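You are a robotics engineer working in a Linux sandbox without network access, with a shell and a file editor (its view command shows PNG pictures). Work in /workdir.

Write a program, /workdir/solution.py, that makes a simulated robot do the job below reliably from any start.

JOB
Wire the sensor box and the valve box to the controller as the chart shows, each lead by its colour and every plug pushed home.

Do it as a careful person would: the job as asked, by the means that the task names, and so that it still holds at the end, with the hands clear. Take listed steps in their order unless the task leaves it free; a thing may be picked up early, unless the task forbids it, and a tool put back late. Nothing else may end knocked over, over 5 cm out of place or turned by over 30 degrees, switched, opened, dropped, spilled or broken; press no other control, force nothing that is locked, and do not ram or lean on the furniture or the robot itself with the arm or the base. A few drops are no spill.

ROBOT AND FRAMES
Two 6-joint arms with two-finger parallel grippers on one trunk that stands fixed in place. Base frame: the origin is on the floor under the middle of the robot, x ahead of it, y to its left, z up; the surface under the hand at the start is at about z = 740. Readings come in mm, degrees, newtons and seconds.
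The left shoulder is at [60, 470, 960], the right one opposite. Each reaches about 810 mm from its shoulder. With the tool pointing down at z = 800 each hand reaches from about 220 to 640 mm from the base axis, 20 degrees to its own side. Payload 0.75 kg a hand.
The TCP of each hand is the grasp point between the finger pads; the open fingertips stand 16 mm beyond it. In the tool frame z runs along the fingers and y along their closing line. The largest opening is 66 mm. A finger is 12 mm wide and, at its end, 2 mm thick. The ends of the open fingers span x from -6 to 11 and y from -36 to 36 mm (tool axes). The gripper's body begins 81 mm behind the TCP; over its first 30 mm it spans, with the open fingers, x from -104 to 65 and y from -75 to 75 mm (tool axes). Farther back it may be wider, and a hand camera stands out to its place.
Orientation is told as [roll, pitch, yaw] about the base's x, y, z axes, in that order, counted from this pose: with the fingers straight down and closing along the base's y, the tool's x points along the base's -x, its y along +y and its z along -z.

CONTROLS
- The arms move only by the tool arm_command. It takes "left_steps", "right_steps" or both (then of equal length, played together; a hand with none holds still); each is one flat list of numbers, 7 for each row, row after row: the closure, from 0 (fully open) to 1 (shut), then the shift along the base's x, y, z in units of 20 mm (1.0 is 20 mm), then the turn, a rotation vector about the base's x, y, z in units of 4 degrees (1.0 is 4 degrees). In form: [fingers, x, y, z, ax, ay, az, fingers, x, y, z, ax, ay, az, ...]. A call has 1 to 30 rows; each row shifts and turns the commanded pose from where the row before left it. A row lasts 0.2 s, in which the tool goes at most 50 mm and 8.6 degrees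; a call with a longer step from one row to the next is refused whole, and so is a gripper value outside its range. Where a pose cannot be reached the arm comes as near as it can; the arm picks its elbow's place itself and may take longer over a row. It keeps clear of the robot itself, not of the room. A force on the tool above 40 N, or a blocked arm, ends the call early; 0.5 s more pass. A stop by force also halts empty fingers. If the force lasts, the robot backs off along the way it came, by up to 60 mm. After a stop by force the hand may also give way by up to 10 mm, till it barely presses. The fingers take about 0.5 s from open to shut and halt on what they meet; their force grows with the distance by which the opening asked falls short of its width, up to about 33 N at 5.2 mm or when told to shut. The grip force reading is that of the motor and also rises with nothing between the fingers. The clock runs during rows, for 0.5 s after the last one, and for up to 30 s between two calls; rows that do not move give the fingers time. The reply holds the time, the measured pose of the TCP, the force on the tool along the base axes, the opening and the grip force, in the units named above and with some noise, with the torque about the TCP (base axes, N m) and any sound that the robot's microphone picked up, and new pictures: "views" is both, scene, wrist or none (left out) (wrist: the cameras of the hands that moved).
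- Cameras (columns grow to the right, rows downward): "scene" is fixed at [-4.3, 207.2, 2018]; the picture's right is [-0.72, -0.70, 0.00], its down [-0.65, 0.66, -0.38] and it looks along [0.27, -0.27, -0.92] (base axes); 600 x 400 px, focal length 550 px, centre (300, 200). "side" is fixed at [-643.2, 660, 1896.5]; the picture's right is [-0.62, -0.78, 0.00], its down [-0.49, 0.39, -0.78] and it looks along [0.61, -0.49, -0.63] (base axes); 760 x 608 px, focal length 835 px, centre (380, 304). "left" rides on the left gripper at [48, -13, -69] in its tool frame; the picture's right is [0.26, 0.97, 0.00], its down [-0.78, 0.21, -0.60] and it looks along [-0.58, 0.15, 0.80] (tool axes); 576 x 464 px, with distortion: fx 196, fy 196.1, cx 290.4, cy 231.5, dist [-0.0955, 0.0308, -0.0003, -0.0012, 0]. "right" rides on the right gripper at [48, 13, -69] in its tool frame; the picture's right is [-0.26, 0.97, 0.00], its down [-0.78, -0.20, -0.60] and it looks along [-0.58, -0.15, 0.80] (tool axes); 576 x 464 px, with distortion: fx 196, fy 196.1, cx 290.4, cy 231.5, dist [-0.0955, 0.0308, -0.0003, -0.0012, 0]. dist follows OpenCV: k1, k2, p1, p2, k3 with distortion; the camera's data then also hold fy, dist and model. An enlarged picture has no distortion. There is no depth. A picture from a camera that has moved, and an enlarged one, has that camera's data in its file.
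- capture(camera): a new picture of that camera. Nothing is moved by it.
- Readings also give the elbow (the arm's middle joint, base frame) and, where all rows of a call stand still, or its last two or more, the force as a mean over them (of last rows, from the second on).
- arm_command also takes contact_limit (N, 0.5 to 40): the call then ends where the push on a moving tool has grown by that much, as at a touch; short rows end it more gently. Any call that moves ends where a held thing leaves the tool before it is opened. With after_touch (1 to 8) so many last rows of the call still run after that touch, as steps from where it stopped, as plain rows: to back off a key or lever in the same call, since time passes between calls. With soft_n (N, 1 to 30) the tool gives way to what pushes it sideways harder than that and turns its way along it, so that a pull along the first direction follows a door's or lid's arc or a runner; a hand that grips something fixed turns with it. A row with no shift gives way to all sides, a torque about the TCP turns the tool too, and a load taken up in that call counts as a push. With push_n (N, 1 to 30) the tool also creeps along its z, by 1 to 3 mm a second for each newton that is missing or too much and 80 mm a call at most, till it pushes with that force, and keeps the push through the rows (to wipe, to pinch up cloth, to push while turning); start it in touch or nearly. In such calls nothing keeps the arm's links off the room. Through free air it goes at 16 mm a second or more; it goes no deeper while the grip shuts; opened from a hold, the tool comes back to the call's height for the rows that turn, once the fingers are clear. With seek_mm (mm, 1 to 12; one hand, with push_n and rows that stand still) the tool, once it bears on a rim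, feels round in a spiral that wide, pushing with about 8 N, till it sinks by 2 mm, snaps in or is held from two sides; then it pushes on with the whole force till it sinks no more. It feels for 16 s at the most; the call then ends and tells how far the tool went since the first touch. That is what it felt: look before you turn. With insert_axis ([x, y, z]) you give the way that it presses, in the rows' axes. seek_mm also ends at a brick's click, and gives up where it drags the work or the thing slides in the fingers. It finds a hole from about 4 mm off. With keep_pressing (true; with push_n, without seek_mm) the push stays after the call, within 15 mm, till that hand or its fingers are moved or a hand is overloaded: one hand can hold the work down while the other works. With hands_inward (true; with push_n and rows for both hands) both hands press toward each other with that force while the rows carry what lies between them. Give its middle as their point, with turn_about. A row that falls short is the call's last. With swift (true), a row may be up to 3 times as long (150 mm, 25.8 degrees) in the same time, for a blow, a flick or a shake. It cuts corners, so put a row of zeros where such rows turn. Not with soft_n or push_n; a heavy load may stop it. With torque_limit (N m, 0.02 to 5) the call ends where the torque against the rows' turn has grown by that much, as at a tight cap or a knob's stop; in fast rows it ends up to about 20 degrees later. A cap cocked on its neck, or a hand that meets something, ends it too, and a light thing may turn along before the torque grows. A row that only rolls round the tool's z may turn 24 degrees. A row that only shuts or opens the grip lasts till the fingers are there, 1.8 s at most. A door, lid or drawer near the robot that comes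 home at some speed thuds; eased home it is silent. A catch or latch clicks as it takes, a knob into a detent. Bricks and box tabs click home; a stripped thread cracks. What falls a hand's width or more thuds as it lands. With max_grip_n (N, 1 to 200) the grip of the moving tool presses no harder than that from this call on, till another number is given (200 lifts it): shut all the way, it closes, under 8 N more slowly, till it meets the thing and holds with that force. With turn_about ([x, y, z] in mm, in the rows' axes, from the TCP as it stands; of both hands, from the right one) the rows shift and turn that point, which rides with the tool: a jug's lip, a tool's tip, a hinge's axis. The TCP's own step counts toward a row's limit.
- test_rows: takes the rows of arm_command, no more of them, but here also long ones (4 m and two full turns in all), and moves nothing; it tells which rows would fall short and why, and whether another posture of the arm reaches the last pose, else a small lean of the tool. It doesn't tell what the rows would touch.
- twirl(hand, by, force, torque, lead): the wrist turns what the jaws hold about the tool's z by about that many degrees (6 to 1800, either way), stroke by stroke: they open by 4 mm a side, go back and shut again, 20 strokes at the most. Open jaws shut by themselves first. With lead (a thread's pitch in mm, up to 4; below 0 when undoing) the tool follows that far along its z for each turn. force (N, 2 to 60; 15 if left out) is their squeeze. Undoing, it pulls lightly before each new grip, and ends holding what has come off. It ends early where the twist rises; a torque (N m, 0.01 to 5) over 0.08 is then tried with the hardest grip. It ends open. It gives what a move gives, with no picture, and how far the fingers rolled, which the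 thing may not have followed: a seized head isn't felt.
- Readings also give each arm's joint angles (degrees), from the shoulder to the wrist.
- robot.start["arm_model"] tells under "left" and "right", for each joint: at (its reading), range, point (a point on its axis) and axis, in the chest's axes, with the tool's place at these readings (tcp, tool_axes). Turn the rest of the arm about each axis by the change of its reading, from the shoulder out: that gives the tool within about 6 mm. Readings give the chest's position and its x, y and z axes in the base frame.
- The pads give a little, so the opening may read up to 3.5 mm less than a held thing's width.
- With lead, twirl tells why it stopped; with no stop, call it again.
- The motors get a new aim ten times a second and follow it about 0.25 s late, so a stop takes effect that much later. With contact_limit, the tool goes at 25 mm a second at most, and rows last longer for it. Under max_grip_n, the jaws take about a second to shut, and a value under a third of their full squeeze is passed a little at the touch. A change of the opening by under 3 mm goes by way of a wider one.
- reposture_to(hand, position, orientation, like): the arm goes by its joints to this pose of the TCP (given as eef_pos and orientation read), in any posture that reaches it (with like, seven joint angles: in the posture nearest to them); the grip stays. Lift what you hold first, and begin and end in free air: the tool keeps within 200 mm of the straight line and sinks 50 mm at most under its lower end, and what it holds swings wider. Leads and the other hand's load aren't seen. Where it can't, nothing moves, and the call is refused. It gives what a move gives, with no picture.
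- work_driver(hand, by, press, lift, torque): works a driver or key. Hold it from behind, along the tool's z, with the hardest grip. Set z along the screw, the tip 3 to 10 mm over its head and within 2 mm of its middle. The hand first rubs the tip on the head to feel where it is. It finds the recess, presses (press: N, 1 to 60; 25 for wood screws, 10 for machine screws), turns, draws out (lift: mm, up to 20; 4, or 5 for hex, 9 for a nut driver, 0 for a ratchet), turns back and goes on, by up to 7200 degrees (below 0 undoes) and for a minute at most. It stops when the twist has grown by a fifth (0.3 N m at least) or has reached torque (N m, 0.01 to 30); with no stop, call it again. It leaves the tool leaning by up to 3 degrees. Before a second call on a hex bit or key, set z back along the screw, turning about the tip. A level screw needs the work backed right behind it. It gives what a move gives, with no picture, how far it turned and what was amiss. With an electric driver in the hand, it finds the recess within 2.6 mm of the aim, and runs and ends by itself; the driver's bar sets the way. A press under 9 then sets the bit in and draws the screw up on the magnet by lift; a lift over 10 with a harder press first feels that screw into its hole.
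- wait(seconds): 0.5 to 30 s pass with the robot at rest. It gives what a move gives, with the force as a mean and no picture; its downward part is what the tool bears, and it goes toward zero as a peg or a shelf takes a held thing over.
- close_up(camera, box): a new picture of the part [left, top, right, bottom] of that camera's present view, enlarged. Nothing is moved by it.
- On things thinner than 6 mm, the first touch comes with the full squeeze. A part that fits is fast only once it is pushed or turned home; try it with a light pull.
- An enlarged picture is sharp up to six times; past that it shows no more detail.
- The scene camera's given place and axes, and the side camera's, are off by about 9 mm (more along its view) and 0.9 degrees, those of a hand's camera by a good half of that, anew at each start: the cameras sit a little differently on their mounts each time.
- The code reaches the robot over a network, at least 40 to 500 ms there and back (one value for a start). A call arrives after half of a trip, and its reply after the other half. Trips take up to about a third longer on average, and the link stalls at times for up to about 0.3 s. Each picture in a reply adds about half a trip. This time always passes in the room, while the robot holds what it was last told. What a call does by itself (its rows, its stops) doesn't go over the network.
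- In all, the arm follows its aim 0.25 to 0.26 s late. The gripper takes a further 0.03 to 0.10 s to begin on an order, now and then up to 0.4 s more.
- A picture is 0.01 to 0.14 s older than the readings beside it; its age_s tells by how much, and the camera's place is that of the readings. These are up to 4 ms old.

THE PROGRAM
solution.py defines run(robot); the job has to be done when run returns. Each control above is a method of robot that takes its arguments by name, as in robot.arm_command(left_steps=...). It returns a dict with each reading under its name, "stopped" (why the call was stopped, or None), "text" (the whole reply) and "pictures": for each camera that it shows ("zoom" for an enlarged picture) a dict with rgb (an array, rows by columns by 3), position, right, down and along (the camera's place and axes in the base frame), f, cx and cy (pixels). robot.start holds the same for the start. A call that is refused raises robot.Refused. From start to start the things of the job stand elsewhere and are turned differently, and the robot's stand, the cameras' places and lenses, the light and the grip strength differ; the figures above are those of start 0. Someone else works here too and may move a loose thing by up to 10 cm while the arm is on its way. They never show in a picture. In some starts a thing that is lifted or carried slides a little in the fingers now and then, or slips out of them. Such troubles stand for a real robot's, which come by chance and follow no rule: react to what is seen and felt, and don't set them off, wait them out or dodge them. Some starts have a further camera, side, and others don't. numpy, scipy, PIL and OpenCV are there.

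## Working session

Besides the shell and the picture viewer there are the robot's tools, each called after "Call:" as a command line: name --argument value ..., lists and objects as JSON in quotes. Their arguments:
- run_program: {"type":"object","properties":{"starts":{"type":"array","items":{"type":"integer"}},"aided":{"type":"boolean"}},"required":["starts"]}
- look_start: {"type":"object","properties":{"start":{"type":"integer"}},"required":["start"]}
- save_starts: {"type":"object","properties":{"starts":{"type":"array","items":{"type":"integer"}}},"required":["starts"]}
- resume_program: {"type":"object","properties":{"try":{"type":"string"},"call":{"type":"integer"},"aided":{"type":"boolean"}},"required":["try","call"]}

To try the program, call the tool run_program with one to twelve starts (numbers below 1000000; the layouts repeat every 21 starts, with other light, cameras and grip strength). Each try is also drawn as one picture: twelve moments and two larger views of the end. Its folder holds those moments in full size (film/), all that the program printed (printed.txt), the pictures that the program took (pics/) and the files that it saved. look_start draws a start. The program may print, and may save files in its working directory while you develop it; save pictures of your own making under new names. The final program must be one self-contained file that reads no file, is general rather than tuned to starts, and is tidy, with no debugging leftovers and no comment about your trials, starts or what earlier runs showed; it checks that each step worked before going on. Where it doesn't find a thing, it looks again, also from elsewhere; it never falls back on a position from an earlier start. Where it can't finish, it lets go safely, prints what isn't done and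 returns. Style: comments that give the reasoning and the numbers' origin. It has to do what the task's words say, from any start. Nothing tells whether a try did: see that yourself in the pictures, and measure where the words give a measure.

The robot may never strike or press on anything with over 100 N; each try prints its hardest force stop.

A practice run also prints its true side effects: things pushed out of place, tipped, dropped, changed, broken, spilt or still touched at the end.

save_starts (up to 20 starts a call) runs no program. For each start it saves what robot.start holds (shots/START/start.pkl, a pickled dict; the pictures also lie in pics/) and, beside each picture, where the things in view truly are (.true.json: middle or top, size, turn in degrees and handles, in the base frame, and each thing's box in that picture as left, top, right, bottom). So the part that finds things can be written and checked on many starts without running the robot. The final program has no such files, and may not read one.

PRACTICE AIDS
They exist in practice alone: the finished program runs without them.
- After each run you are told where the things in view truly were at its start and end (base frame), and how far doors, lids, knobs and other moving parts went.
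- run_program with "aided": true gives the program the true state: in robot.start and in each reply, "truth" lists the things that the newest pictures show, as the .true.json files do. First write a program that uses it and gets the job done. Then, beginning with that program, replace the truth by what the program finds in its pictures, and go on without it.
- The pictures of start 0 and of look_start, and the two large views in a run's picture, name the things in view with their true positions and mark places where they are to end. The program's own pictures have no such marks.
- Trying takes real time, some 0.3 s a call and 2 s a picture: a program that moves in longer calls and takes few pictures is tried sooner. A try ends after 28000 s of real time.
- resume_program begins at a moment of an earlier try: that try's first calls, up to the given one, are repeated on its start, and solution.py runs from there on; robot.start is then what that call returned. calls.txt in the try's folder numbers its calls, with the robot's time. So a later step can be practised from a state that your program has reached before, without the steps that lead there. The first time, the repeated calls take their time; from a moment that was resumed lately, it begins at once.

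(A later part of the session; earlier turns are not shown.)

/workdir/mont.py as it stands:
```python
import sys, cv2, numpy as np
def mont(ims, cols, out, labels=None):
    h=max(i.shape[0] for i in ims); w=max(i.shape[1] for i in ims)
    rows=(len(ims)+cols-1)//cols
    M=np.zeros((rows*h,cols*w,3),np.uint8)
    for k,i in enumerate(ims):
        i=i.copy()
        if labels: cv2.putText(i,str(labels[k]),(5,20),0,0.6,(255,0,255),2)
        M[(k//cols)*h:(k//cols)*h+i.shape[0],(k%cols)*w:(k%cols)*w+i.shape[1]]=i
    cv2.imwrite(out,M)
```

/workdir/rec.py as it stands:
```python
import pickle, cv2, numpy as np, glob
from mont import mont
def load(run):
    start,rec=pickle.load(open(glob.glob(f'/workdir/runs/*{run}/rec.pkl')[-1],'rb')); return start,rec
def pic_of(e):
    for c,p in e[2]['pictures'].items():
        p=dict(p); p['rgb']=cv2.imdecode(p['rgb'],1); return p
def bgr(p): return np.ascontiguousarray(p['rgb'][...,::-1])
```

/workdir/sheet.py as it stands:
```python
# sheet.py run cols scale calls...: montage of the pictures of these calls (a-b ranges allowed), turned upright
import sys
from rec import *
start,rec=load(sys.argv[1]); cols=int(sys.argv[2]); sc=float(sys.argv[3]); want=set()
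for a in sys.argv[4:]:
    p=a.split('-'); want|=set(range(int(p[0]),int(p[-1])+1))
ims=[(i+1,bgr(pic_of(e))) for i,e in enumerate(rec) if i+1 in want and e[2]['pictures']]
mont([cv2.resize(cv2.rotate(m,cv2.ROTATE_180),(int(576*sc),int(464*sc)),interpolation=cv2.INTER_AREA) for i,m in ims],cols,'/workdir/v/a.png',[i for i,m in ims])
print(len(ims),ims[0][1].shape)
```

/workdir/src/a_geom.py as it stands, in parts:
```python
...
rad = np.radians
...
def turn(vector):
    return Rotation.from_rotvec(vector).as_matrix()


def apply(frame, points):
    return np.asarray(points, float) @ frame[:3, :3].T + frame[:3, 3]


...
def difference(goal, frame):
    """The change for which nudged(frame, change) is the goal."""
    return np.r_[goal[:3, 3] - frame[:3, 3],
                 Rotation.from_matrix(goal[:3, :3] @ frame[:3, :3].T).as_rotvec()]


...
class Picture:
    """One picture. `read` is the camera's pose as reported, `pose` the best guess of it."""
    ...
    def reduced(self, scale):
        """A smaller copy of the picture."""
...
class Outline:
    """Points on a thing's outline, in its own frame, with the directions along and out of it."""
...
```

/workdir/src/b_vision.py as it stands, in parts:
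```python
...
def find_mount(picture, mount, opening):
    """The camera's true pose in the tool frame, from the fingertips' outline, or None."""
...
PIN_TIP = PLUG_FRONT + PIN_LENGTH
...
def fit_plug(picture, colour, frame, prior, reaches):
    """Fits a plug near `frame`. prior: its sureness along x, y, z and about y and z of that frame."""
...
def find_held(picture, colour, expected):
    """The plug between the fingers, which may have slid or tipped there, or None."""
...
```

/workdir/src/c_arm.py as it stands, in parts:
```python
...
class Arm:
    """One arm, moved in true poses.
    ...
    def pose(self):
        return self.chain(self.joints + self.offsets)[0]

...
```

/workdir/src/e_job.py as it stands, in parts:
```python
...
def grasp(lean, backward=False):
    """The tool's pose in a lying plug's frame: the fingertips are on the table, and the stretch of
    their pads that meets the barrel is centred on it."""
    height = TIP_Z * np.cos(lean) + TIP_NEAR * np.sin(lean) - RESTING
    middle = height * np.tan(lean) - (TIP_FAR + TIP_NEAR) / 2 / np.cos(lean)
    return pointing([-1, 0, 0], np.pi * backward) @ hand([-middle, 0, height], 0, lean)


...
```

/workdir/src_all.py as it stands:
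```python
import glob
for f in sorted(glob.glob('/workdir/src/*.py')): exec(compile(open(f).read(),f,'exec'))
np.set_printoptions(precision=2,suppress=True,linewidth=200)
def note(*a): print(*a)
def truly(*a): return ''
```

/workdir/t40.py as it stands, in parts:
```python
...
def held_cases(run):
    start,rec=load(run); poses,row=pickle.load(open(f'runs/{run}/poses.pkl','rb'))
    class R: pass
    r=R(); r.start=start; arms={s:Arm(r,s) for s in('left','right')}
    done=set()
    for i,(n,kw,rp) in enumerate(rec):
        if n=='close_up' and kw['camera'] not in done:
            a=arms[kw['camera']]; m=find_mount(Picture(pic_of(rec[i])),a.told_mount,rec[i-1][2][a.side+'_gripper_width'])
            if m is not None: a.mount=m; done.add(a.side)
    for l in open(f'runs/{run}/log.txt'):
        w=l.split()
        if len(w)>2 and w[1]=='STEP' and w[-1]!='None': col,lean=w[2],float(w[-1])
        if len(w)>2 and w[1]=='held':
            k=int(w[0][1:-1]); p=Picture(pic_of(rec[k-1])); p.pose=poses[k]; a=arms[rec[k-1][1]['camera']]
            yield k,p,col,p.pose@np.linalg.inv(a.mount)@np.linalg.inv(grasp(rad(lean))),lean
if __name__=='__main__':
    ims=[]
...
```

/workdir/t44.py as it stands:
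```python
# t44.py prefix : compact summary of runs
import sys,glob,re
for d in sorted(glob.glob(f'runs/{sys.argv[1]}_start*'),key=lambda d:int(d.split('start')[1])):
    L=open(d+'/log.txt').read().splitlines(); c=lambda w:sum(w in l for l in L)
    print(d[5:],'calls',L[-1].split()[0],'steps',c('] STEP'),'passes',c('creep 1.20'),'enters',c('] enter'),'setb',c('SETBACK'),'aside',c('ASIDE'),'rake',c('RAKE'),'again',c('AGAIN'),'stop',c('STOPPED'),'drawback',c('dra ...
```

Call:
run_program --starts '[0,1,2,4,5,6,9,10]' --aided true

```text
start 0: the program ran to its end; ended at 661 s after 309 calls; force stops 0; side effects: none; picture: runs/018_start0/film.png
truly, at the start (base frame, mm): red lab lead middle [243.0, 91.0, 742.0]; red lab plug middle [314.0, 173.0, 746.0], turned -57.0 degrees; red lab plug middle [346.0, 123.0, 746.0], turned -57.0 degrees; yellow lab lead middle [316.0, -41.0, 743.0]; yellow lab plug middle [416.0, 1.0, 746.0], turned -84.0 degrees; yellow lab plug middle [422.0, -59.0, 746.0], turned -82.0 degrees; green lab lead middle [299.0, -137.0, 744.0]; green lab plug middle [401.0, -96.0, 746.0], turned -80.0 degrees; green lab plug middle [405.0, -153.0, 746.0], turned -85.0 degrees; blue lab lead middle [312.0, -319.0, 743.0]; blue lab plug middle [414.0, -284.0, 746.0], turned -88.0 degrees; blue lab plug middle [417.0, -344.0, 746.0], turned -88.0 degrees; wiring chart middle [731.0, -139.0, 873.0], turned -79.0 degrees
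truly, at the end (base frame, mm): red lab lead middle [400.0, 122.0, 757.0]; red lab plug middle [500.0, 190.0, 776.0], turned -90.0 degrees; red lab plug middle [500.0, 53.0, 776.0], turned -91.0 degrees; yellow lab lead middle [402.0, 54.0, 759.0]; yellow lab plug middle [500.0, 140.0, 776.0], turned -90.0 degrees; yellow lab plug middle [500.0, -38.0, 776.0], turned -90.0 degrees; green lab lead middle [403.0, -172.0, 756.0]; green lab plug middle [500.0, -83.0, 776.0], turned -90.0 degrees; green lab plug middle [500.0, -260.0, 776.0], turned -90.0 degrees; blue lab lead middle [399.0, -241.0, 757.0]; blue lab plug middle [500.0, -173.0, 776.0], turned -90.0 degrees; blue lab plug middle [500.0, -310.0, 776.0], turned -90.0 degrees; pressure gauge middle [370.0, 555.0, 765.0], turned -90.0 degrees; orange t-shirt middle [439.0, -723.0, 764.0], its own corners (two of the hem, then the upper outer ends) [[371.0, -734.0, 741.0], [396.0, -732.0, 742.0], [472.0, -769.0, 741.0], [364.0, -614.0, 741.0]], the middle of its top edge [485.0, -674.0, 742.0], 21% lying open; clamp bar middle [535.0, 645.0, 744.0], turned -90.0 degrees
Done: all plugs snapped home, and are seen in their sockets.

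start 1: the program ran to its end; ended at 738 s after 350 calls; force stops 0; side effects: none; picture: runs/018_start1/film.png
truly, at the start (base frame, mm): red lab lead middle [349.0, 183.0, 743.0]; red lab plug middle [428.0, 258.0, 746.0], turned -63.0 degrees; red lab plug middle [456.0, 204.0, 746.0], turned -63.0 degrees; yellow lab lead middle [317.0, 67.0, 743.0]; yellow lab plug middle [402.0, 134.0, 746.0], turned -67.0 degrees; yellow lab plug middle [425.0, 79.0, 746.0], turned -67.0 degrees; green lab lead middle [275.0, -2.0, 744.0]; green lab plug middle [382.0, 12.0, 746.0], turned -99.0 degrees; green lab plug middle [375.0, -49.0, 746.0], turned -97.0 degrees; blue lab lead middle [350.0, -212.0, 743.0]; blue lab plug middle [452.0, -176.0, 746.0], turned -86.0 degrees; blue lab plug middle [455.0, -235.0, 746.0], turned -86.0 degrees
truly, at the end (base frame, mm): red lab lead middle [400.0, 222.0, 757.0]; red lab plug middle [501.0, 290.0, 776.0], turned -90.0 degrees; red lab plug middle [500.0, 153.0, 776.0], turned -91.0 degrees; yellow lab lead middle [402.0, 151.0, 760.0]; yellow lab plug middle [501.0, 240.0, 776.0], turned -90.0 degrees; yellow lab plug middle [500.0, 63.0, 776.0], turned -91.0 degrees; green lab lead middle [402.0, -71.0, 761.0]; green lab plug middle [500.0, 17.0, 776.0], turned -90.0 degrees; green lab plug middle [500.0, -160.0, 776.0], turned -90.0 degrees; blue lab lead middle [399.0, -141.0, 757.0]; blue lab plug middle [500.0, -73.0, 776.0], turned -89.0 degrees; blue lab plug middle [500.0, -210.0, 776.0], turned -90.0 degrees; orange t-shirt middle [439.0, -623.0, 764.0], its own corners (two of the hem, then the upper outer ends) [[371.0, -634.0, 741.0], [396.0, -632.0, 742.0], [472.0, -669.0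, 741.0], [364.0, -514.0, 741.0]], the middle of its top edge [485.0, -574.0, 742.0], 21% lying open; pressure gauge middle [370.0, 655.0, 765.0], turned -90.0 degrees
Done: all plugs snapped home, and are seen in their sockets.

start 2: the program ran to its end; ended at 629 s after 297 calls; force stops 0; side effects: none; picture: runs/018_start2/film.png
truly, at the start (base frame, mm): red lab lead middle [273.0, 149.0, 739.0]; red lab plug middle [352.0, 223.0, 746.0], turned -63.0 degrees; red lab plug middle [379.0, 170.0, 746.0], turned -64.0 degrees; yellow lab lead middle [372.0, 89.0, 743.0]; yellow lab plug middle [476.0, 120.0, 746.0], turned -90.0 degrees; yellow lab plug middle [477.0, 60.0, 746.0], turned -90.0 degrees; green lab lead middle [350.0, -35.0, 743.0]; green lab plug middle [458.0, -43.0, 746.0], turned -110.0 degrees; green lab plug middle [437.0, -99.0, 746.0], turned -110.0 degrees; blue lab lead middle [363.0, -266.0, 743.0]; blue lab plug middle [462.0, -219.0, 746.0], turned -81.0 degrees; blue lab plug middle [471.0, -279.0, 746.0], turned -81.0 degrees
truly, at the end (base frame, mm): red lab lead middle [449.0, 173.0, 757.0]; red lab plug middle [550.0, 240.0, 776.0], turned -90.0 degrees; red lab plug middle [550.0, 103.0, 776.0], turned -91.0 degrees; yellow lab lead middle [451.0, 115.0, 761.0]; yellow lab plug middle [551.0, 190.0, 776.0], turned -90.0 degrees; yellow lab plug middle [550.0, 13.0, 776.0], turned -91.0 degrees; green lab lead middle [451.0, -122.0, 761.0]; green lab plug middle [550.0, -33.0, 776.0], turned -88.0 degrees; green lab plug middle [550.0, -210.0, 776.0], turned -90.0 degrees; blue lab lead middle [449.0, -192.0, 757.0]; blue lab plug middle [550.0, -123.0, 776.0], turned -89.0 degrees;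 blue lab plug middle [550.0, -260.0, 776.0], turned -90.0 degrees; pressure gauge middle [420.0, 605.0, 765.0], turned -90.0 degrees; orange t-shirt middle [489.0, -673.0, 764.0], its own corners (two of the hem, then the upper outer ends) [[421.0, -684.0, 741.0], [446.0, -682.0, 742.0], [522.0, -719.0, 741.0], [414.0, -564.0, 741.0]], the middle of its top edge [535.0, -624.0, 742.0], 21% lying open
Done: all plugs snapped home, and are seen in their sockets.

start 4: the program ran to its end; ended at 646 s after 290 calls; force stops 0; side effects: none; picture: runs/018_start4/film.png
truly, at the start (base frame, mm): red lab lead middle [346.0, 245.0, 743.0]; red lab plug middle [431.0, 312.0, 746.0], turned -68.0 degrees; red lab plug middle [454.0, 256.0, 746.0], turned -68.0 degrees; yellow lab lead middle [320.0, 83.0, 744.0]; yellow lab plug middle [413.0, 142.0, 746.0], turned -74.0 degrees; yellow lab plug middle [427.0, 83.0, 746.0], turned -74.0 degrees; green lab lead middle [304.0, 7.0, 744.0]; green lab plug middle [409.0, -20.0, 746.0], turned -119.0 degrees; green lab plug middle [379.0, -71.0, 746.0], turned -121.0 degrees; blue lab lead middle [333.0, -124.0, 743.0]; blue lab plug middle [441.0, -128.0, 746.0], turned -109.0 degrees; blue lab plug middle [422.0, -185.0, 746.0], turned -109.0 degrees
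truly, at the end (base frame, mm): red lab lead middle [417.0, 253.0, 797.0]; red lab plug middle [500.0, 290.0, 776.0], turned -90.0 degrees; red lab plug middle [500.0, 153.0, 776.0], turned -91.0 degrees; yellow lab lead middle [413.0, 123.0, 763.0]; yellow lab plug middle [501.0, 240.0, 776.0], turned -90.0 degrees; yellow lab plug middle [500.0, 62.0, 776.0], turned -90.0 degrees; green lab lead middle [406.0, -55.0, 760.0]; green lab plug middle [500.0, 17.0, 776.0], turned -90.0 degrees; green lab plug middle [500.0, -160.0, 776.0], turned -90.0 degrees; blue lab lead middle [400.0, -142.0, 756.0]; blue lab plug middle [500.0, -73.0, 776.0], turned -89.0 degrees; blue lab plug middle [500.0, -210.0, 776.0], turned -90.0 degrees; pressure gauge middle [370.0, 655.0, 765.0], turned -90.0 degrees; orange t-shirt middle [439.0, -623.0, 764.0], its own corners (two of the hem, then the upper outer ends) [[371.0, -634.0, 741.0], [396.0, -632.0, 742.0], [472.0, -669.0, 741.0], [364.0, -514.0, 741.0]], the middle of its top edge [485.0, -574.0, 742.0], 21% lying open
Done: all plugs snapped home, and are seen in their sockets.

start 5: the program ran to its end; ended at 761 s after 339 calls; force stops 0; side effects: none; picture: runs/018_start5/film.png
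truly, at the start (base frame, mm): red lab lead middle [273.0, 394.0, 743.0]; red lab plug middle [380.0, 379.0, 746.0], turned -115.0 degrees; red lab plug middle [355.0, 324.0, 746.0], turned -115.0 degrees; yellow lab lead middle [241.0, 142.0, 744.0]; yellow lab plug middle [340.0, 191.0, 746.0], turned -76.0 degrees; yellow lab plug middle [348.0, 130.0, 746.0], turned -84.0 degrees; green lab lead middle [270.0, 50.0, 743.0]; green lab plug middle [377.0, 36.0, 746.0], turned -115.0 degrees; green lab plug middle [353.0, -20.0, 746.0], turned -114.0 degrees; blue lab lead middle [302.0, -136.0, 743.0]; blue lab plug middle [401.0, -93.0, 746.0], turned -83.0 degrees; blue lab plug middle [409.0, -153.0, 746.0], turned -83.0 degrees; wiring chart middle [674.0, 62.0, 873.0], turned -86.0 degrees
truly, at the end (base frame, mm): red lab lead middle [350.0, 272.0, 757.0]; red lab plug middle [450.0, 340.0, 776.0], turned -90.0 degrees; red lab plug middle [450.0, 203.0, 776.0], turned -90.0 degrees; yellow lab lead middle [353.0, 202.0, 757.0]; yellow lab plug middle [450.0, 290.0, 776.0], turned -90.0 degrees; yellow lab plug middle [450.0, 113.0, 776.0], turned -91.0 degrees; green lab lead middle [353.0, -22.0, 756.0]; green lab plug middle [450.0, 67.0, 776.0], turned -90.0 degrees; green lab plug middle [450.0, -110.0, 776.0], turned -90.0 degrees; blue lab lead middle [350.0, -89.0, 761.0]; blue lab plug middle [450.0, -22.0, 776.0], turned -90.0 degrees; blue lab plug middle [450.0, -160.0, 776.0], turned -90.0 degrees; orange t-shirt middle [389.0, -573.0, 764.0], its own corners (two of the hem, then the upper outer ends) [[321.0, -584.0, 741.0], [346.0, -582.0, 742.0], [422.0, -619.0, 741.0], [314.0, -464.0, 741.0]], the middle of its top edge [435.0,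 -524.0, 742.0], 21% lying open; pressure gauge middle [320.0, 705.0, 765.0], turned -90.0 degrees
Done: all plugs snapped home, and are seen in their sockets.

start 6: the program ran to its end; ended at 1408 s after 651 calls; force stops 0; side effects: none; picture: runs/018_start6/film.png
truly, at the start (base frame, mm): red lab lead middle [254.0, 416.0, 743.0]; red lab plug middle [358.0, 447.0, 746.0], turned -90.0 degrees; red lab plug middle [358.0, 386.0, 746.0], turned -90.0 degrees; yellow lab lead middle [245.0, 195.0, 743.0]; yellow lab plug middle [353.0, 197.0, 746.0], turned -105.0 degrees; yellow lab plug middle [338.0, 139.0, 746.0], turned -105.0 degrees; green lab lead middle [294.0, 42.0, 743.0]; green lab plug middle [398.0, 70.0, 746.0], turned -91.0 degrees; green lab plug middle [397.0, 10.0, 746.0], turned -91.0 degrees; blue lab lead middle [259.0, -152.0, 743.0]; blue lab plug middle [333.0, -74.0, 746.0], turned -60.0 degrees; blue lab plug middle [364.0, -126.0, 746.0], turned -60.0 degrees
truly, at the end (base frame, mm): red lab lead middle [210.0, 287.0, 743.0]; red lab plug middle [293.0, 346.0, 746.0], turned -67.0 degrees; red lab plug middle [302.0, 327.0, 747.0], turned -68.0 degrees; yellow lab lead middle [276.0, 228.0, 744.0]; yellow lab plug middle [375.0, 303.0, 746.0], turned -68.0 degrees; yellow lab plug middle [386.0, 174.0, 746.0], turned -102.0 degrees; green lab lead middle [353.0, 29.0, 756.0]; green lab plug middle [450.0, 117.0, 776.0], turned -90.0 degrees; green lab plug middle [450.0, -60.0, 776.0], turned -90.0 degrees; blue lab lead middle [349.0, -41.0, 758.0]; blue lab plug middle [450.0, 27.0, 776.0], turned -89.0 degrees; blue lab plug middle [450.0, -110.0, 776.0], turned -90.0 degrees; orange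 t-shirt middle [389.0, -523.0, 764.0], its own corners (two of the hem, then the upper outer ends) [[321.0, -534.0, 741.0], [346.0, -532.0, 742.0], [422.0, -569.0, 741.0], [314.0, -414.0, 741.0]], the middle of its top edge [435.0, -474.0, 742.0], 21% lying open; pressure gauge middle [320.0, 755.0, 765.0], turned -90.0 degrees
Not done, because too many tries failed. Not known to be home: red to sensor +, red to 24 V, yellow to sensor SIG, yellow to IN 2.

start 9: the program ran to its end; ended at 681 s after 315 calls; force stops 0; side effects: none; picture: runs/018_start9/film.png
truly, at the start (base frame, mm): red lab lead middle [271.0, 278.0, 744.0]; red lab plug middle [378.0, 292.0, 746.0], turned -98.0 degrees; red lab plug middle [370.0, 233.0, 746.0], turned -100.0 degrees; yellow lab lead middle [290.0, 183.0, 743.0]; yellow lab plug middle [398.0, 178.0, 746.0], turned -108.0 degrees; yellow lab plug middle [379.0, 121.0, 746.0], turned -109.0 degrees; green lab lead middle [266.0, -21.0, 743.0]; green lab plug middle [370.0, 10.0, 746.0], turned -89.0 degrees; green lab plug middle [371.0, -50.0, 746.0], turned -89.0 degrees; blue lab lead middle [310.0, -252.0, 743.0]; blue lab plug middle [380.0, -169.0, 746.0], turned -56.0 degrees; blue lab plug middle [413.0, -219.0, 746.0], turned -56.0 degrees; wiring chart middle [684.0, 109.0, 873.0], turned -87.0 degrees
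truly, at the end (base frame, mm): red lab lead middle [350.0, 222.0, 757.0]; red lab plug middle [451.0, 290.0, 776.0], turned -90.0 degrees; red lab plug middle [450.0, 152.0, 776.0], turned -90.0 degrees; yellow lab lead middle [352.0, 154.0, 759.0]; yellow lab plug middle [450.0, 240.0, 776.0], turned -90.0 degrees; yellow lab plug middle [450.0, 63.0, 776.0], turned -91.0 degrees; green lab lead middle [352.0, -71.0, 758.0]; green lab plug middle [450.0, 17.0, 776.0], turned -90.0 degrees; green lab plug middle [450.0, -160.0, 775.0], turned -91.0 degrees; blue lab lead middle [350.0, -142.0, 756.0]; blue lab plug middle [450.0, -73.0, 776.0], turned -90.0 degrees; blue lab plug middle [450.0, -210.0, 776.0], turned -90.0 degrees; orange t-shirt middle [389.0, -623.0, 764.0], its own corners (two of the hem, then the upper outer ends) [[321.0, -634.0, 741.0], [346.0, -632.0, 742.0], [422.0, -669.0, 741.0], [314.0, -514.0, 741.0]], the middle of its top edge [435.0, -574.0, 742.0], 21% lying open; pressure gauge middle [320.0, 655.0, 765.0], turned -90.0 degrees; clamp bar middle [485.0, 745.0, 744.0], turned -90.0 degrees
Done: all plugs snapped home, and are seen in their sockets.

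start 10: the program ran to its end; ended at 56 s after 24 calls; force stops 0; side effects: none; picture: runs/018_start10/film.png
truly, at the start (base frame, mm): red lab lead middle [337.0, 218.0, 743.0]; red lab plug middle [434.0, 267.0, 746.0], turned -79.0 degrees; red lab plug middle [445.0, 208.0, 746.0], turned -79.0 degrees; yellow lab lead middle [294.0, 2.0, 743.0]; yellow lab plug middle [384.0, 62.0, 746.0], turned -73.0 degrees; yellow lab plug middle [402.0, 5.0, 746.0], turned -73.0 degrees; green lab lead middle [358.0, -160.0, 743.0]; green lab plug middle [439.0, -89.0, 746.0], turned -65.0 degrees; green lab plug middle [465.0, -143.0, 746.0], turned -64.0 degrees; blue lab lead middle [318.0, -281.0, 743.0]; blue lab plug middle [383.0, -192.0, 746.0], turned -49.0 degrees; blue lab plug middle [420.0, -245.0, 746.0], turned -55.0 degrees; wiring chart middle [710.0, 97.0, 873.0], turned -91.0 degrees
truly, at the end (base frame, mm): red lab lead middle [337.0, 218.0, 743.0]; red lab plug middle [434.0, 267.0, 746.0], turned -79.0 degrees; red lab plug middle [445.0, 208.0, 746.0], turned -79.0 degrees; yellow lab lead middle [294.0, 2.0, 743.0]; yellow lab plug middle [384.0, 62.0, 746.0], turned -73.0 degrees; yellow lab plug middle [402.0, 5.0, 746.0], turned -73.0 degrees; green lab lead middle [358.0, -160.0, 743.0]; green lab plug middle [439.0, -89.0, 746.0], turned -65.0 degrees; green lab plug middle [465.0, -143.0, 746.0], turned -64.0 degrees; blue lab lead middle [318.0, -281.0, 743.0]; blue lab plug middle [383.0, -192.0, 746.0], turned -49.0 degrees; blue lab plug middle [420.0, -245.0, 746.0], turned -55.0 degrees; pressure gauge middle [370.0, 605.0, 765.0], turned -90.0 degrees; orange t-shirt middle [439.0, -673.0, 764.0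], its own corners (two of the hem, then the upper outer ends) [[371.0, -684.0, 741.0], [396.0, -681.0, 742.0], [472.0, -719.0, 741.0], [364.0, -564.0, 741.0]], the middle of its top edge [485.0, -624.0, 742.0], 21% lying open; clamp bar middle [535.0, 695.0, 744.0], turned -90.0 degrees
Not done, because the right camera doesn't show the fingertips. Not known to be home: any plug.
```

```bash
cd /workdir; python3 t44.py 018; grep -E "adjust|sight" runs/018_start6/log.txt | cut -c1-260 | tail -4;  awk -F'[][]' '$2>=30 && $2<=110' runs/018_start6/log.txt | grep -v -E "creep|steps|chart|dots" | cut -c1-170 | head -50; python3 sheet.py 018_start10 4 0.6 1-24
```

```text
018_start0 calls [309] steps 11 passes 8 enters 8 setb 3 aside 1 rake 0 again 0 stop 0 drawback 0 heldNone 0 put 1 snapF ['17', '15', '17', '17', '17', '17', '17', '15'] 
018_start1 calls [350] steps 8 passes 16 enters 12 setb 0 aside 0 rake 0 again 0 stop 0 drawback 1 heldNone 0 put 0 snapF ['17', '15', '21', '15', '17', '17', '17', '17'] 
018_start2 calls [297] steps 8 passes 10 enters 10 setb 0 aside 0 rake 0 again 0 stop 0 drawback 1 heldNone 0 put 0 snapF ['17', '17', '17', '15', '17', '17', '17', '15'] 
018_start4 calls [290] steps 9 passes 8 enters 8 setb 1 aside 0 rake 0 again 0 stop 0 drawback 1 heldNone 0 put 0 snapF ['15', '17', '17', '17', '17', '17', '17', '17'] 
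018_start5 calls [339] steps 9 passes 13 enters 12 setb 1 aside 0 rake 0 again 0 stop 0 drawback 1 heldNone 0 put 0 snapF ['19', '17', '17', '17', '15', '17', '15', '15'] 
018_start6 calls [651] steps 40 passes 4 enters 4 setb 36 aside 1 rake 0 again 0 stop 0 drawback 0 heldNone 35 put 36 snapF ['17', '15', '19', '15'] 
018_start9 calls [315] steps 8 passes 11 enters 11 setb 0 aside 0 rake 0 again 0 stop 0 drawback 1 heldNone 0 put 0 snapF ['17', '15', '17', '15', '17', '15', '19', '17'] 
018_start10 calls [24] steps 0 passes 0 enters 0 setb 0 aside 0 rake 0 again 0 stop 0 drawback 0 heldNone 0 put 0 snapF [] 
[22] sight right 8 [1, 2, 3, 5, 6, 7, 9]
[22] adjust 5.31 178 1.08 [456.54 144.13 776.98   0.01  -0.13  -0.35  -0.    -0.03   0.19   0.  ] [-0.49 -0.08  0.17 -0.22  2.7  -0.28  1.1   0.33 -0.98 -1.74  1.18  0.39]
[25] sight right 9 [3, 4, 5, 6, 7, 8, 9]
[25] adjust 6.98 206 1.09 [455.94 142.91 777.16   0.01  -0.09  -0.35  -0.     0.     0.23   0.  ] [-0.36 -0.06  0.13 -0.24  2.71 -0.28  1.31  0.29 -0.48 -2.3   1.24  1.21]
[32] over right {'yellow': [(326.0, 141.0, -16, 87), (342.0, 199.0, -16, 87)], 'green': [(387.0, 12.0, -1, 90), (387.0, 72.0, 0, 90)], 'blue': [(324.0, -73.0, 28, 85), (3
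[36] over left {'red': [(347.0, 389.0, 0, 87), (346.0, 449.0, 0, 87)], 'yellow': [(328.0, 142.0, -14, 89), (343.0, 200.0, -15, 89)], 'green': [(388.0, 13.0, -2, 89), (389
[36] STEP red 2 left [346.8  388.99 747.16] 10.00
[38] hover red [346.8  388.99 747.16] [([345.9, 449.1, 747.0], 2, 85), ([346.7, 388.9, 747.2], 1, 85)] [(358, 447, 746, 0, 0), (358, 386, 746, 0, 0)]
[38] way down 0 ((0.0), 0, 0) plain 0.00
[40] down [-2.56  0.74 -1.07] [-8.2  2.  15.1]
[41] grip 11.10
[46] corr [-0.42 -0.35 -0.41] 0.34
[46] held [(48, 0, 22), (47, 4, 16), (47, 4, 16), (48, 0, 22), (48, 0, 22), (47, 0, 22), (47, 0, 22)]
[46] slip None rim 0.34 [(363, 437, 746, 51, 0), (421, 244, 773, 0, 1)]
[46] put down [375.5  289.18 758.4 ] 0.38
[49] SETBACK
[52] over left {'red': [(381.0, 287.0, 1, 89), (351.0, 436.0, 47, 87)], 'yellow': [(343.0, 199.0, -15, 89), (327.0, 141.0, -15, 89)], 'green': [(388.0, 73.0, -2, 89), (38
[52] STEP red 0 left [350.82 436.38 747.16] 15.00
[54] hover red [350.82 436.38 747.16] [([351.8, 437.0, 747.3], 47, 85)] [(363, 435, 746, 47, 0), (392, 285, 746, 0, 0)]
[54] way down 21 ((0.0), 0, 0) plain 0.00
[56] down [ 0.99  0.12 -0.61] [-1.7  0.3  2.2]
[57] grip 10.60
[59] corr [ 0.09 -0.41  0.01] 0.38
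[59] held [(49, 0, 22), (57, 3, 24), (57, 3, 24), (47, 0, 22), (57, 3, 24), (57, 3, 24), (49, 0, 22)]
[59] slip None rim 0.38 [(421, 382, 773, 0, 1), (394, 286, 746, -11, 0)]
[59] put down [373.78 396.27 758.83] 30.38
[62] SETBACK
[65] over left {'red': [(374.0, 397.0, 23, 90), (383.0, 289.0, -9, 89)], 'yellow': [(328.0, 142.0, -15, 89), (343.0, 200.0, -15, 89)], 'green': [(389.0, 73.0, -1, 89), (3
[65] STEP red 0 left [374.45 397.09 747.16] 15.00
[67] hover red [374.45 397.09 747.16] [([374.8, 397.5, 747.3], 23, 85)] [(386, 395, 746, 22, 0), (394, 286, 746, -9, 0)]
[67] way down 14 ((0.0), 0, 0) plain 0.00
[69] down [ 0.09  1.3  -0.91] [-6.   0.2  8.5]
[70] grip 11.00
[72] corr [-0.11 -0.58 -0.09] 0.38
[72] held [(46, 0, 22), (55, 3, 22), (46, 0, 22), (47, 0, 22), (47, 0, 22), (56, 3, 23), (46, 0, 22)]
[72] slip None rim 0.38 [(421, 381, 772, 1, 1), (394, 286, 746, -10, 0)]
[72] put down [373.78 396.82 758.83] 30.38
[75] SETBACK
[78] over left {'red': [(373.0, 398.0, 22, 91), (384.0, 289.0, -9, 89)], 'yellow': [(343.0, 200.0, -15, 89), (328.0, 141.0, -15, 89)], 'green': [(388.0, 13.0, -2, 89), (3
[78] STEP red 2 left [383.79 288.94 747.16] 10.00
[80] hover red [383.79 288.94 747.16] [([383.7, 289.3, 747.1], -8, 85)] [(385, 396, 746, 22, 0), (395, 286, 746, -9, 0)]
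[80] way down 0 ((0.0), 0, 0) plain 0.00
[82] down [ 0.04  0.42 -0.94] [-0.4  0.4  6.5]
[83] grip 11.10
[85] corr [ 0.04 -0.03 -0.32] 0.38
[85] held [(50, 0, 22), (50, 0, 22), (55, 4, 22), (55, 4, 22), (55, 4, 22), (50, 0, 22), (57, 5, 22)]
[85] slip None rim 0.38 [(386, 394, 746, 34, 0), (420, 244, 772, 1, 0)]
[85] put down [375.64 268.89 758.4 ] 0.38
[88] SETBACK
[91] over left {'red': [(375.0, 267.0, 1, 89), (374.0, 396.0, 36, 89)], 'yellow': [(343.0, 199.0, -15, 89), (327.0, 141.0, -15, 88)], 'green': [(388.0, 13.0, -2, 89), (38
[91] STEP yellow 1 left [342.67 199.36 747.16] 15.00
[93] hover yellow [342.67 199.36 747.16] [([343.2, 200.1, 746.9], -14, 85), ([327.7, 142.2, 747.5], -16, 80)] [(353, 197, 746, -15, 0), (338, 139, 746, -15, 0)]
[93] way down 207 ((0.0), 0, 0) plain 0.00
[96] down [ 1.06 -0.13 -0.55] [-0.8  0.7  7.9]
11 (461, 576, 3)
```

View /workdir/v/a.png

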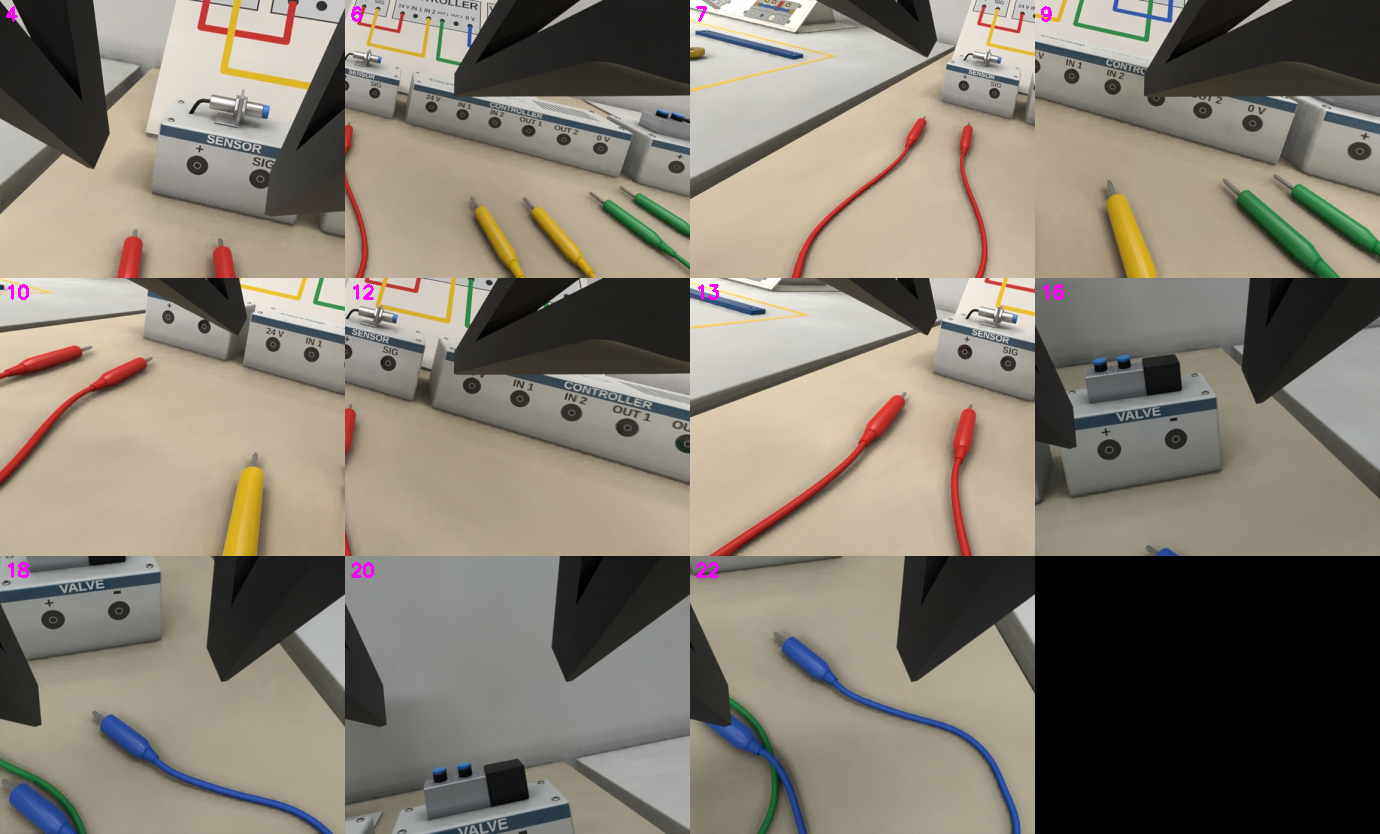

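```bash
cd /workdir && cat > t45.py <<'EOF'
# mounts of all recorded runs
import sys,glob
exec(open('src_all.py').read())
from rec import *
def note(*a): pass
for d in sys.argv[1:]:
    start,rec=load(d)
    class R: pass
    r=R(); r.start=start; out=[]
    for s in ('left','right'):
        a=Arm(r,s); i=next(i for i,e in enumerate(rec) if e[0]=='close_up' and e[1]['camera']==s)
        m=find_mount(Picture(pic_of(rec[i])),a.told_mount,rec[i-1][2][s+'_gripper_width'])
        out.append(None if m is None else ((np.linalg.inv(a.told_mount)@m)[:3,3].round(1).tolist(), np.degrees(difference(m,a.told_mount)[3:]).round(1).tolist(), m[:3,3].round(1).tolist()))
    print(d,*out)
EOF
python3 t45.py $(ls runs | grep -E "^01[78]"); python3 sheet.py 018_start6 3 0.8 4 46 59
```

```text
017_start13 ([0.8, -4.8, 0.6], [-0.3, 0.9, -0.3], [50.2, -12.9, -66.0]) None
017_start3 ([-0.1, 2.8, -8.3], [0.1, -0.0, -0.3], [50.0, -14.4, -77.7]) ([2.0, 1.8, -1.9], [-0.5, 0.4, 0.5], [46.2, 14.3, -73.0])
017_start7 ([-4.8, 0.8, 5.4], [-0.2, 0.3, -0.0], [43.7, -16.9, -65.4]) ([4.9, -0.9, 2.5], [-0.0, 0.8, 0.4], [46.1, 16.5, -68.0])
017_start8 ([0.4, -1.6, -0.2], [-0.2, 0.9, -0.8], [48.3, -12.2, -68.4]) ([1.6, 5.3, -0.4], [0.1, 0.7, -0.1], [43.4, 13.9, -73.9])
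018_start0 ([-2.2, -3.6, -8.5], [0.6, 0.4, -0.2], [53.9, -17.4, -74.0]) ([1.8, -1.8, -4.5], [0.5, 0.3, 0.2], [50.7, 15.5, -72.9])
018_start1 ([-0.8, -1.1, 7.9], [0.1, 1.0, 0.4], [43.2, -12.2, -62.3]) None
018_start10 ([0.2, 3.5, 5.7], [-0.1, 0.2, -0.7], [41.0, -10.4, -66.8]) None
018_start2 ([-4.4, 2.3, -3.3], [0.0, 0.7, -0.6], [47.4, -17.2, -73.0]) ([2.9, 2.2, 9.9], [0.3, 1.2, 0.7], [40.0, 13.1, -63.7])
018_start4 ([3.7, 6.8, 1.8], [-0.3, 0.0, -0.3], [42.7, -6.3, -71.9]) ([-1.6, 2.1, -6.5], [-0.3, -0.2, 0.8], [50.8, 12.3, -76.7])
018_start5 ([-0.7, -3.0, -1.6], [-0.0, 0.6, -0.5], [50.0, -13.4, -68.6]) ([0.3, 5.3, 4.5], [0.5, 0.1, 0.1], [40.9, 12.0, -70.0])
018_start6 ([-8.3, 5.5, 0.5], [0.5, 0.2, -0.0], [42.0, -19.0, -72.0]) ([2.1, 1.2, -5.1], [-0.3, 0.8, 0.2], [49.8, 15.0, -75.3])
018_start9 ([3.2, -0.7, 4.1], [-0.2, 0.7, 0.3], [45.9, -8.5, -65.6]) ([-1.5, 2.1, 8.1], [0.7, 0.4, 0.2], [41.9, 10.3, -65.4])
3 (461, 576, 3)
```

View /workdir/v/a.png

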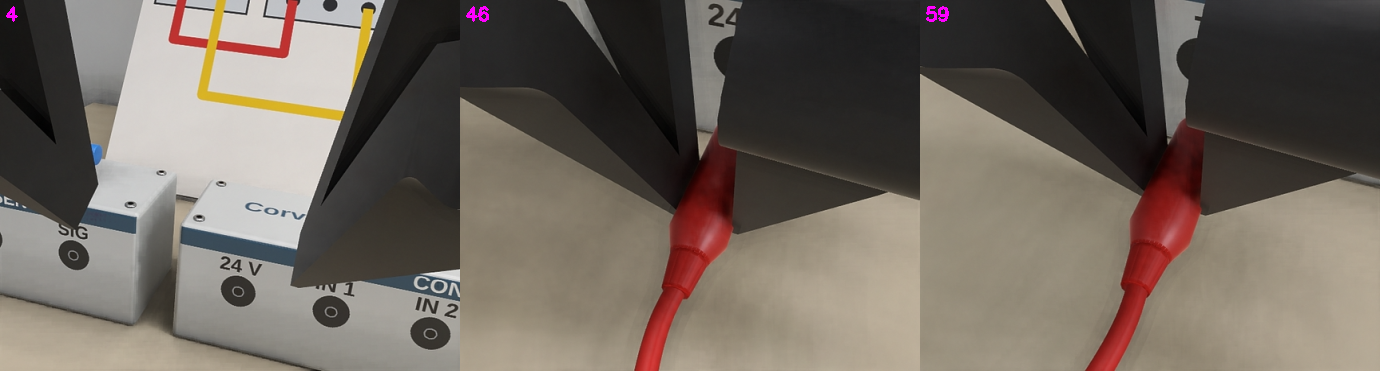

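```bash
cd /workdir && cat > t46.py <<'EOF'
import sys,copy,re
src=open('t40.py').read().split("if __name__")[0]; exec(src)
_po=plug_outline
def cut(eye):
    o=_po(eye); k=o.points[:,0]<7
    return Outline(o.points[k],o.along[k],o.outward[k])
res=[];sl=[]
for run in sys.argv[1:]:
    first={}; L=open(f'runs/{run}/log.txt').read().splitlines(); new=False
    for l in L:
        if '] grip' in l: new=True
        m=re.match(r'\[(\d+)\] slip \[([^\]]*)\]',l)
        if m and new: first[int(m[1])]=np.array(m[2].split(),float); new=False
    for k,p,col,exp,lean in held_cases(run):
        if k not in first: continue
        plug_outline=_po; pl=find_held(p,col,exp)
        if pl is None: continue
        # the pose that the pick gave
        tool=exp@grasp(rad(lean)); h=np.linalg.inv(tool)@pl.frame; d=first[k]/[1,1,1,57,57,57]
        was=tool@pose(turn(-d[3:])@h[:3,:3],h[:3,3]-d[:3])
        tip=lambda f: apply(np.linalg.inv(pl.frame)@f,[PIN_TIP,0,0])-[PIN_TIP,0,0]
        q=p.reduced(min(1.0, 2.7 * np.linalg.norm(exp[:3, 3] - p.eye) / p.f)); plug_outline=cut
        out=[tip(was)]
        for pr in ([5,.2,4,rad(12),rad(1)],[3,.2,1.5,rad(3),rad(1)],[3,.2,.7,rad(1.5),rad(1)],[3,.2,1.5,rad(.7),rad(1)]):
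            out.append(tip(fit_plug(q,col,was,pr,np.geomspace(6,1.5,5)).frame))
        res.append(out); sl.append(first[k])
res=np.array(res); print(len(res)); print('slip',np.mean(sl,0),np.std(sl,0)); print(np.c_[res.mean(0),res.std(0),np.percentile(abs(res[:,:,2]),90,axis=0)])
EOF
python3 t46.py $(ls runs | grep -E "^01[78]" | grep -v -E "start(10|6)$")
```

```text
81
slip [-0.7   0.05  0.51  0.02  0.37  0.  ] [0.88 0.12 0.9  0.28 1.55 0.65]
[[-0.88 -0.05  0.39  0.89  0.38  1.33  2.06]
 [-0.07  0.12 -0.59  0.22  0.32  1.47  2.62]
 [-0.02  0.08 -0.24  0.16  0.27  1.04  1.78]
 [-0.    0.06  0.08  0.17  0.28  0.98  1.63]
 [ 0.05 -0.02  0.16  0.19  0.3   0.98  1.31]]
```

```bash
cd /workdir && cat > t47.py <<'EOF'
# entries: misses and where the entered pins read
import sys,glob,re,numpy as np
np.set_printoptions(precision=2,suppress=True)
ok=[];bad=[];tips=[]
for d in sorted(sum((glob.glob(f'runs/{p}_start*') for p in sys.argv[1:]),[])):
    L=open(d+'/log.txt').read().splitlines()
    for i,l in enumerate(L):
        if '] STEP' in l: st=l.split()[2:5]+[l.split()[-1]]
        v=lambda l:[np.array(x.split(),float) for x in re.findall(r'\[([-\d. ]+)\]',l)[1:]]
        if 'creep 1.20' in l: tips.append(v(l)[0])
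        if '] enter' in l:
            a=v(l); n=L[i+1]; deep=v(n)[0] if '] deeper' in n else None
            if deep is not None and deep[0]>4: ok.append([*a[0],*deep])
            else: print(d[5:],l.split()[0],*st,a[0],a[1],deep,re.findall(r'\((4[3-9]\d|5[3-9]\d), (-?\d+), (77\d), (-?\d+), (-?\d+)',n if deep is not None else l))
ok=np.array(ok); print(len(ok),ok.mean(0),ok.std(0),ok[:,3].min()); tips=np.array(tips); print('tips',tips.mean(0),tips.std(0))
EOF
python3 t47.py 018; grep -E "STEP|SETBACK|hover|down|grip" runs/018_start0/log.txt | head -30 | cut -c1-170
```

```text
018_start1 [147] blue 7 right 25.00 [-2.02  0.81  0.02] [ 1.7   0.48 -0.53] [ 2.21  0.56 -1.11] [('488', '-72', '775', '0', '1')]
018_start1 [164] blue 7 right 25.00 [-1.23  0.37 -0.25] [ 1.85  0.69 -0.66] [ 2.13  0.79 -0.91] [('488', '-72', '775', '1', '1')]
018_start1 [175] blue 7 right 25.00 [-1.68 -0.55 -1.16] [ 1.97  0.04 -1.39] [ 2.19  0.7  -2.07] [('488', '-73', '774', '1', '2')]
018_start1 [251] green 8 right 25.00 [-1.36  0.3   0.  ] [ 1.81  1.55 -1.04] [ 1.99  2.45 -2.41] [('487', '-158', '774', '1', '4')]
018_start2 [134] blue 7 right 25.00 [-1.74  0.01 -0.65] [ 0.3   1.42 -1.2 ] [ 0.95  1.89 -2.84] [('538', '-121', '774', '-1', '2'), ('550', '-260', '776', '0', '0')]
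018_start2 [229] green 5 right 25.00 [-1.38 -0.45 -0.19] [ 0.99  0.6  -0.86] [ 1.42  0.97 -1.73] [('538', '-31', '775', '-1', '1'), ('550', '-210', '776', '0', '1')]
018_start5 [56] yellow 1 left 25.00 [0.87 1.56 0.73] [ 2.06  0.44 -0.86] [ 3.04 -0.17 -1.05] [('438', '289', '775', '0', '1')]
018_start5 [174] green 5 left 25.00 [-0.6  -0.65 -0.39] [ 1.93 -0.34 -0.83] [ 2.14 -0.55 -1.08] [('438', '67', '775', '-1', '1')]
018_start5 [185] green 5 left 25.00 [-2.16 -0.74 -0.31] [ 2.1   0.34 -0.82] [ 2.61 -0.37 -0.8 ] [('438', '67', '775', '0', '1')]
018_start5 [196] green 5 left 25.00 [-0.69  0.44 -1.48] [ 1.53 -0.27 -1.51] [ 1.74 -0.66 -1.66] [('437', '67', '774', '0', '1')]
018_start9 [160] yellow 1 left 25.00 [-1.42  0.06 -0.64] [ 2.4  -0.71 -0.53] [ 2.83 -1.02 -1.13] [('438', '239', '775', '0', '1'), ('450', '63', '776', '-1', '0')]
018_start9 [171] yellow 1 left 25.00 [-1.67 -0.3  -0.44] [ 2.64  0.01 -0.93] [ 3.08 -0.23 -1.19] [('438', '240', '775', '0', '0'), ('450', '63', '776', '-1', '0')]
018_start9 [182] yellow 1 left 25.00 [-1.65  0.14 -1.73] [ 2.88 -0.37 -1.31] [ 3.21 -0.5  -1.72] [('438', '240', '775', '0', '1'), ('450', '63', '776', '-1', '0')]
52 [-1.38 -0.01 -0.23  5.83  0.08 -0.72] [0.46 0.5  0.45 0.85 0.41 0.5 ] 4.21
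tips [-1.38  0.09 -0.28] [0.58 0.71 0.51]
[36] STEP red 0 left [307.16 174.2  744.32] 25.00
[38] hover red [307.16 174.2  744.32] [([307.7, 173.1, 745.7], 34, 87)] [(314, 173, 746, 33, 0), (346, 123, 746, 33, 0)]
[38] way down 10 ((0.0), 0, 0) plain 0.00
[40] down [0.22 0.33 0.18] [-4.7  3.9  7.5]
[41] grip 11.00
[64] STEP red 2 left [394.19 102.46 744.32] 20.00
[66] hover red [394.19 102.46 744.32] [([394.0, 104.2, 744.6], -37, 87)] [(500, 190, 776, -1, 0), (400, 100, 746, -38, 0)]
[66] way down 0 ((0.0), 0, 0) plain 0.00
[68] down [-0.71 -1.32  0.87] [-5.3  7.   7. ]
[69] grip 10.90
[90] STEP yellow 1 left [411.02   2.37 744.32] 25.00
[92] hover yellow [411.02   2.37 744.32] [([411.0, 2.4, 744.9], 7, 87)] [(416, 1, 746, 6, 0), (422, -59, 746, 8, 0)]
[92] way down 197 ((0.0), 0, 0) plain 0.00
[94] down [-1.28 -1.14  1.9 ] [-0.5  0.6  1.7]
[95] grip 11.10
[117] STEP yellow 4 right [424.11 -46.77 744.32] 20.00
[120] hover yellow [424.11 -46.77 744.32] [([424.9, -45.9, 745.3], -55, 84)] [(500, 140, 776, -1, 0), (428, -50, 746, -54, 0)]
[120] way down 13 ((0.0), 0, 0) plain 0.00
[125] down [-1.28  4.09  9.26] [ 0.4 -0.5  0.9]
[126] grip 0.00
[128] SETBACK
[131] STEP green 8 right [ 400.86 -152.05  744.32] 25.00
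[133] hover green [ 400.86 -152.05  744.32] [([400.6, -151.8, 745.9], 5, 87)] [(396, -91, 746, -1, 0), (405, -153, 746, 5, 0)]
[133] way down 0 ((0.0), 0, 0) plain 0.00
[135] down [-0.74 -0.7  -0.34] [-2.3 -4.4  4.5]
[136] grip 11.00
[157] STEP green 5 right [401.65 -94.54 744.32] 20.00
[159] hover green [401.65 -94.54 744.32] [([401.5, -96.2, 745.2], 53, 87)] [(405, -95, 746, 53, 0), (500, -260, 776, 0, 1)]
[159] way down 0 ((0.0), 0, 0) plain 0.00
[161] down [-0.61  0.92 -0.07] [-3.6 -4.7  5.1]
```

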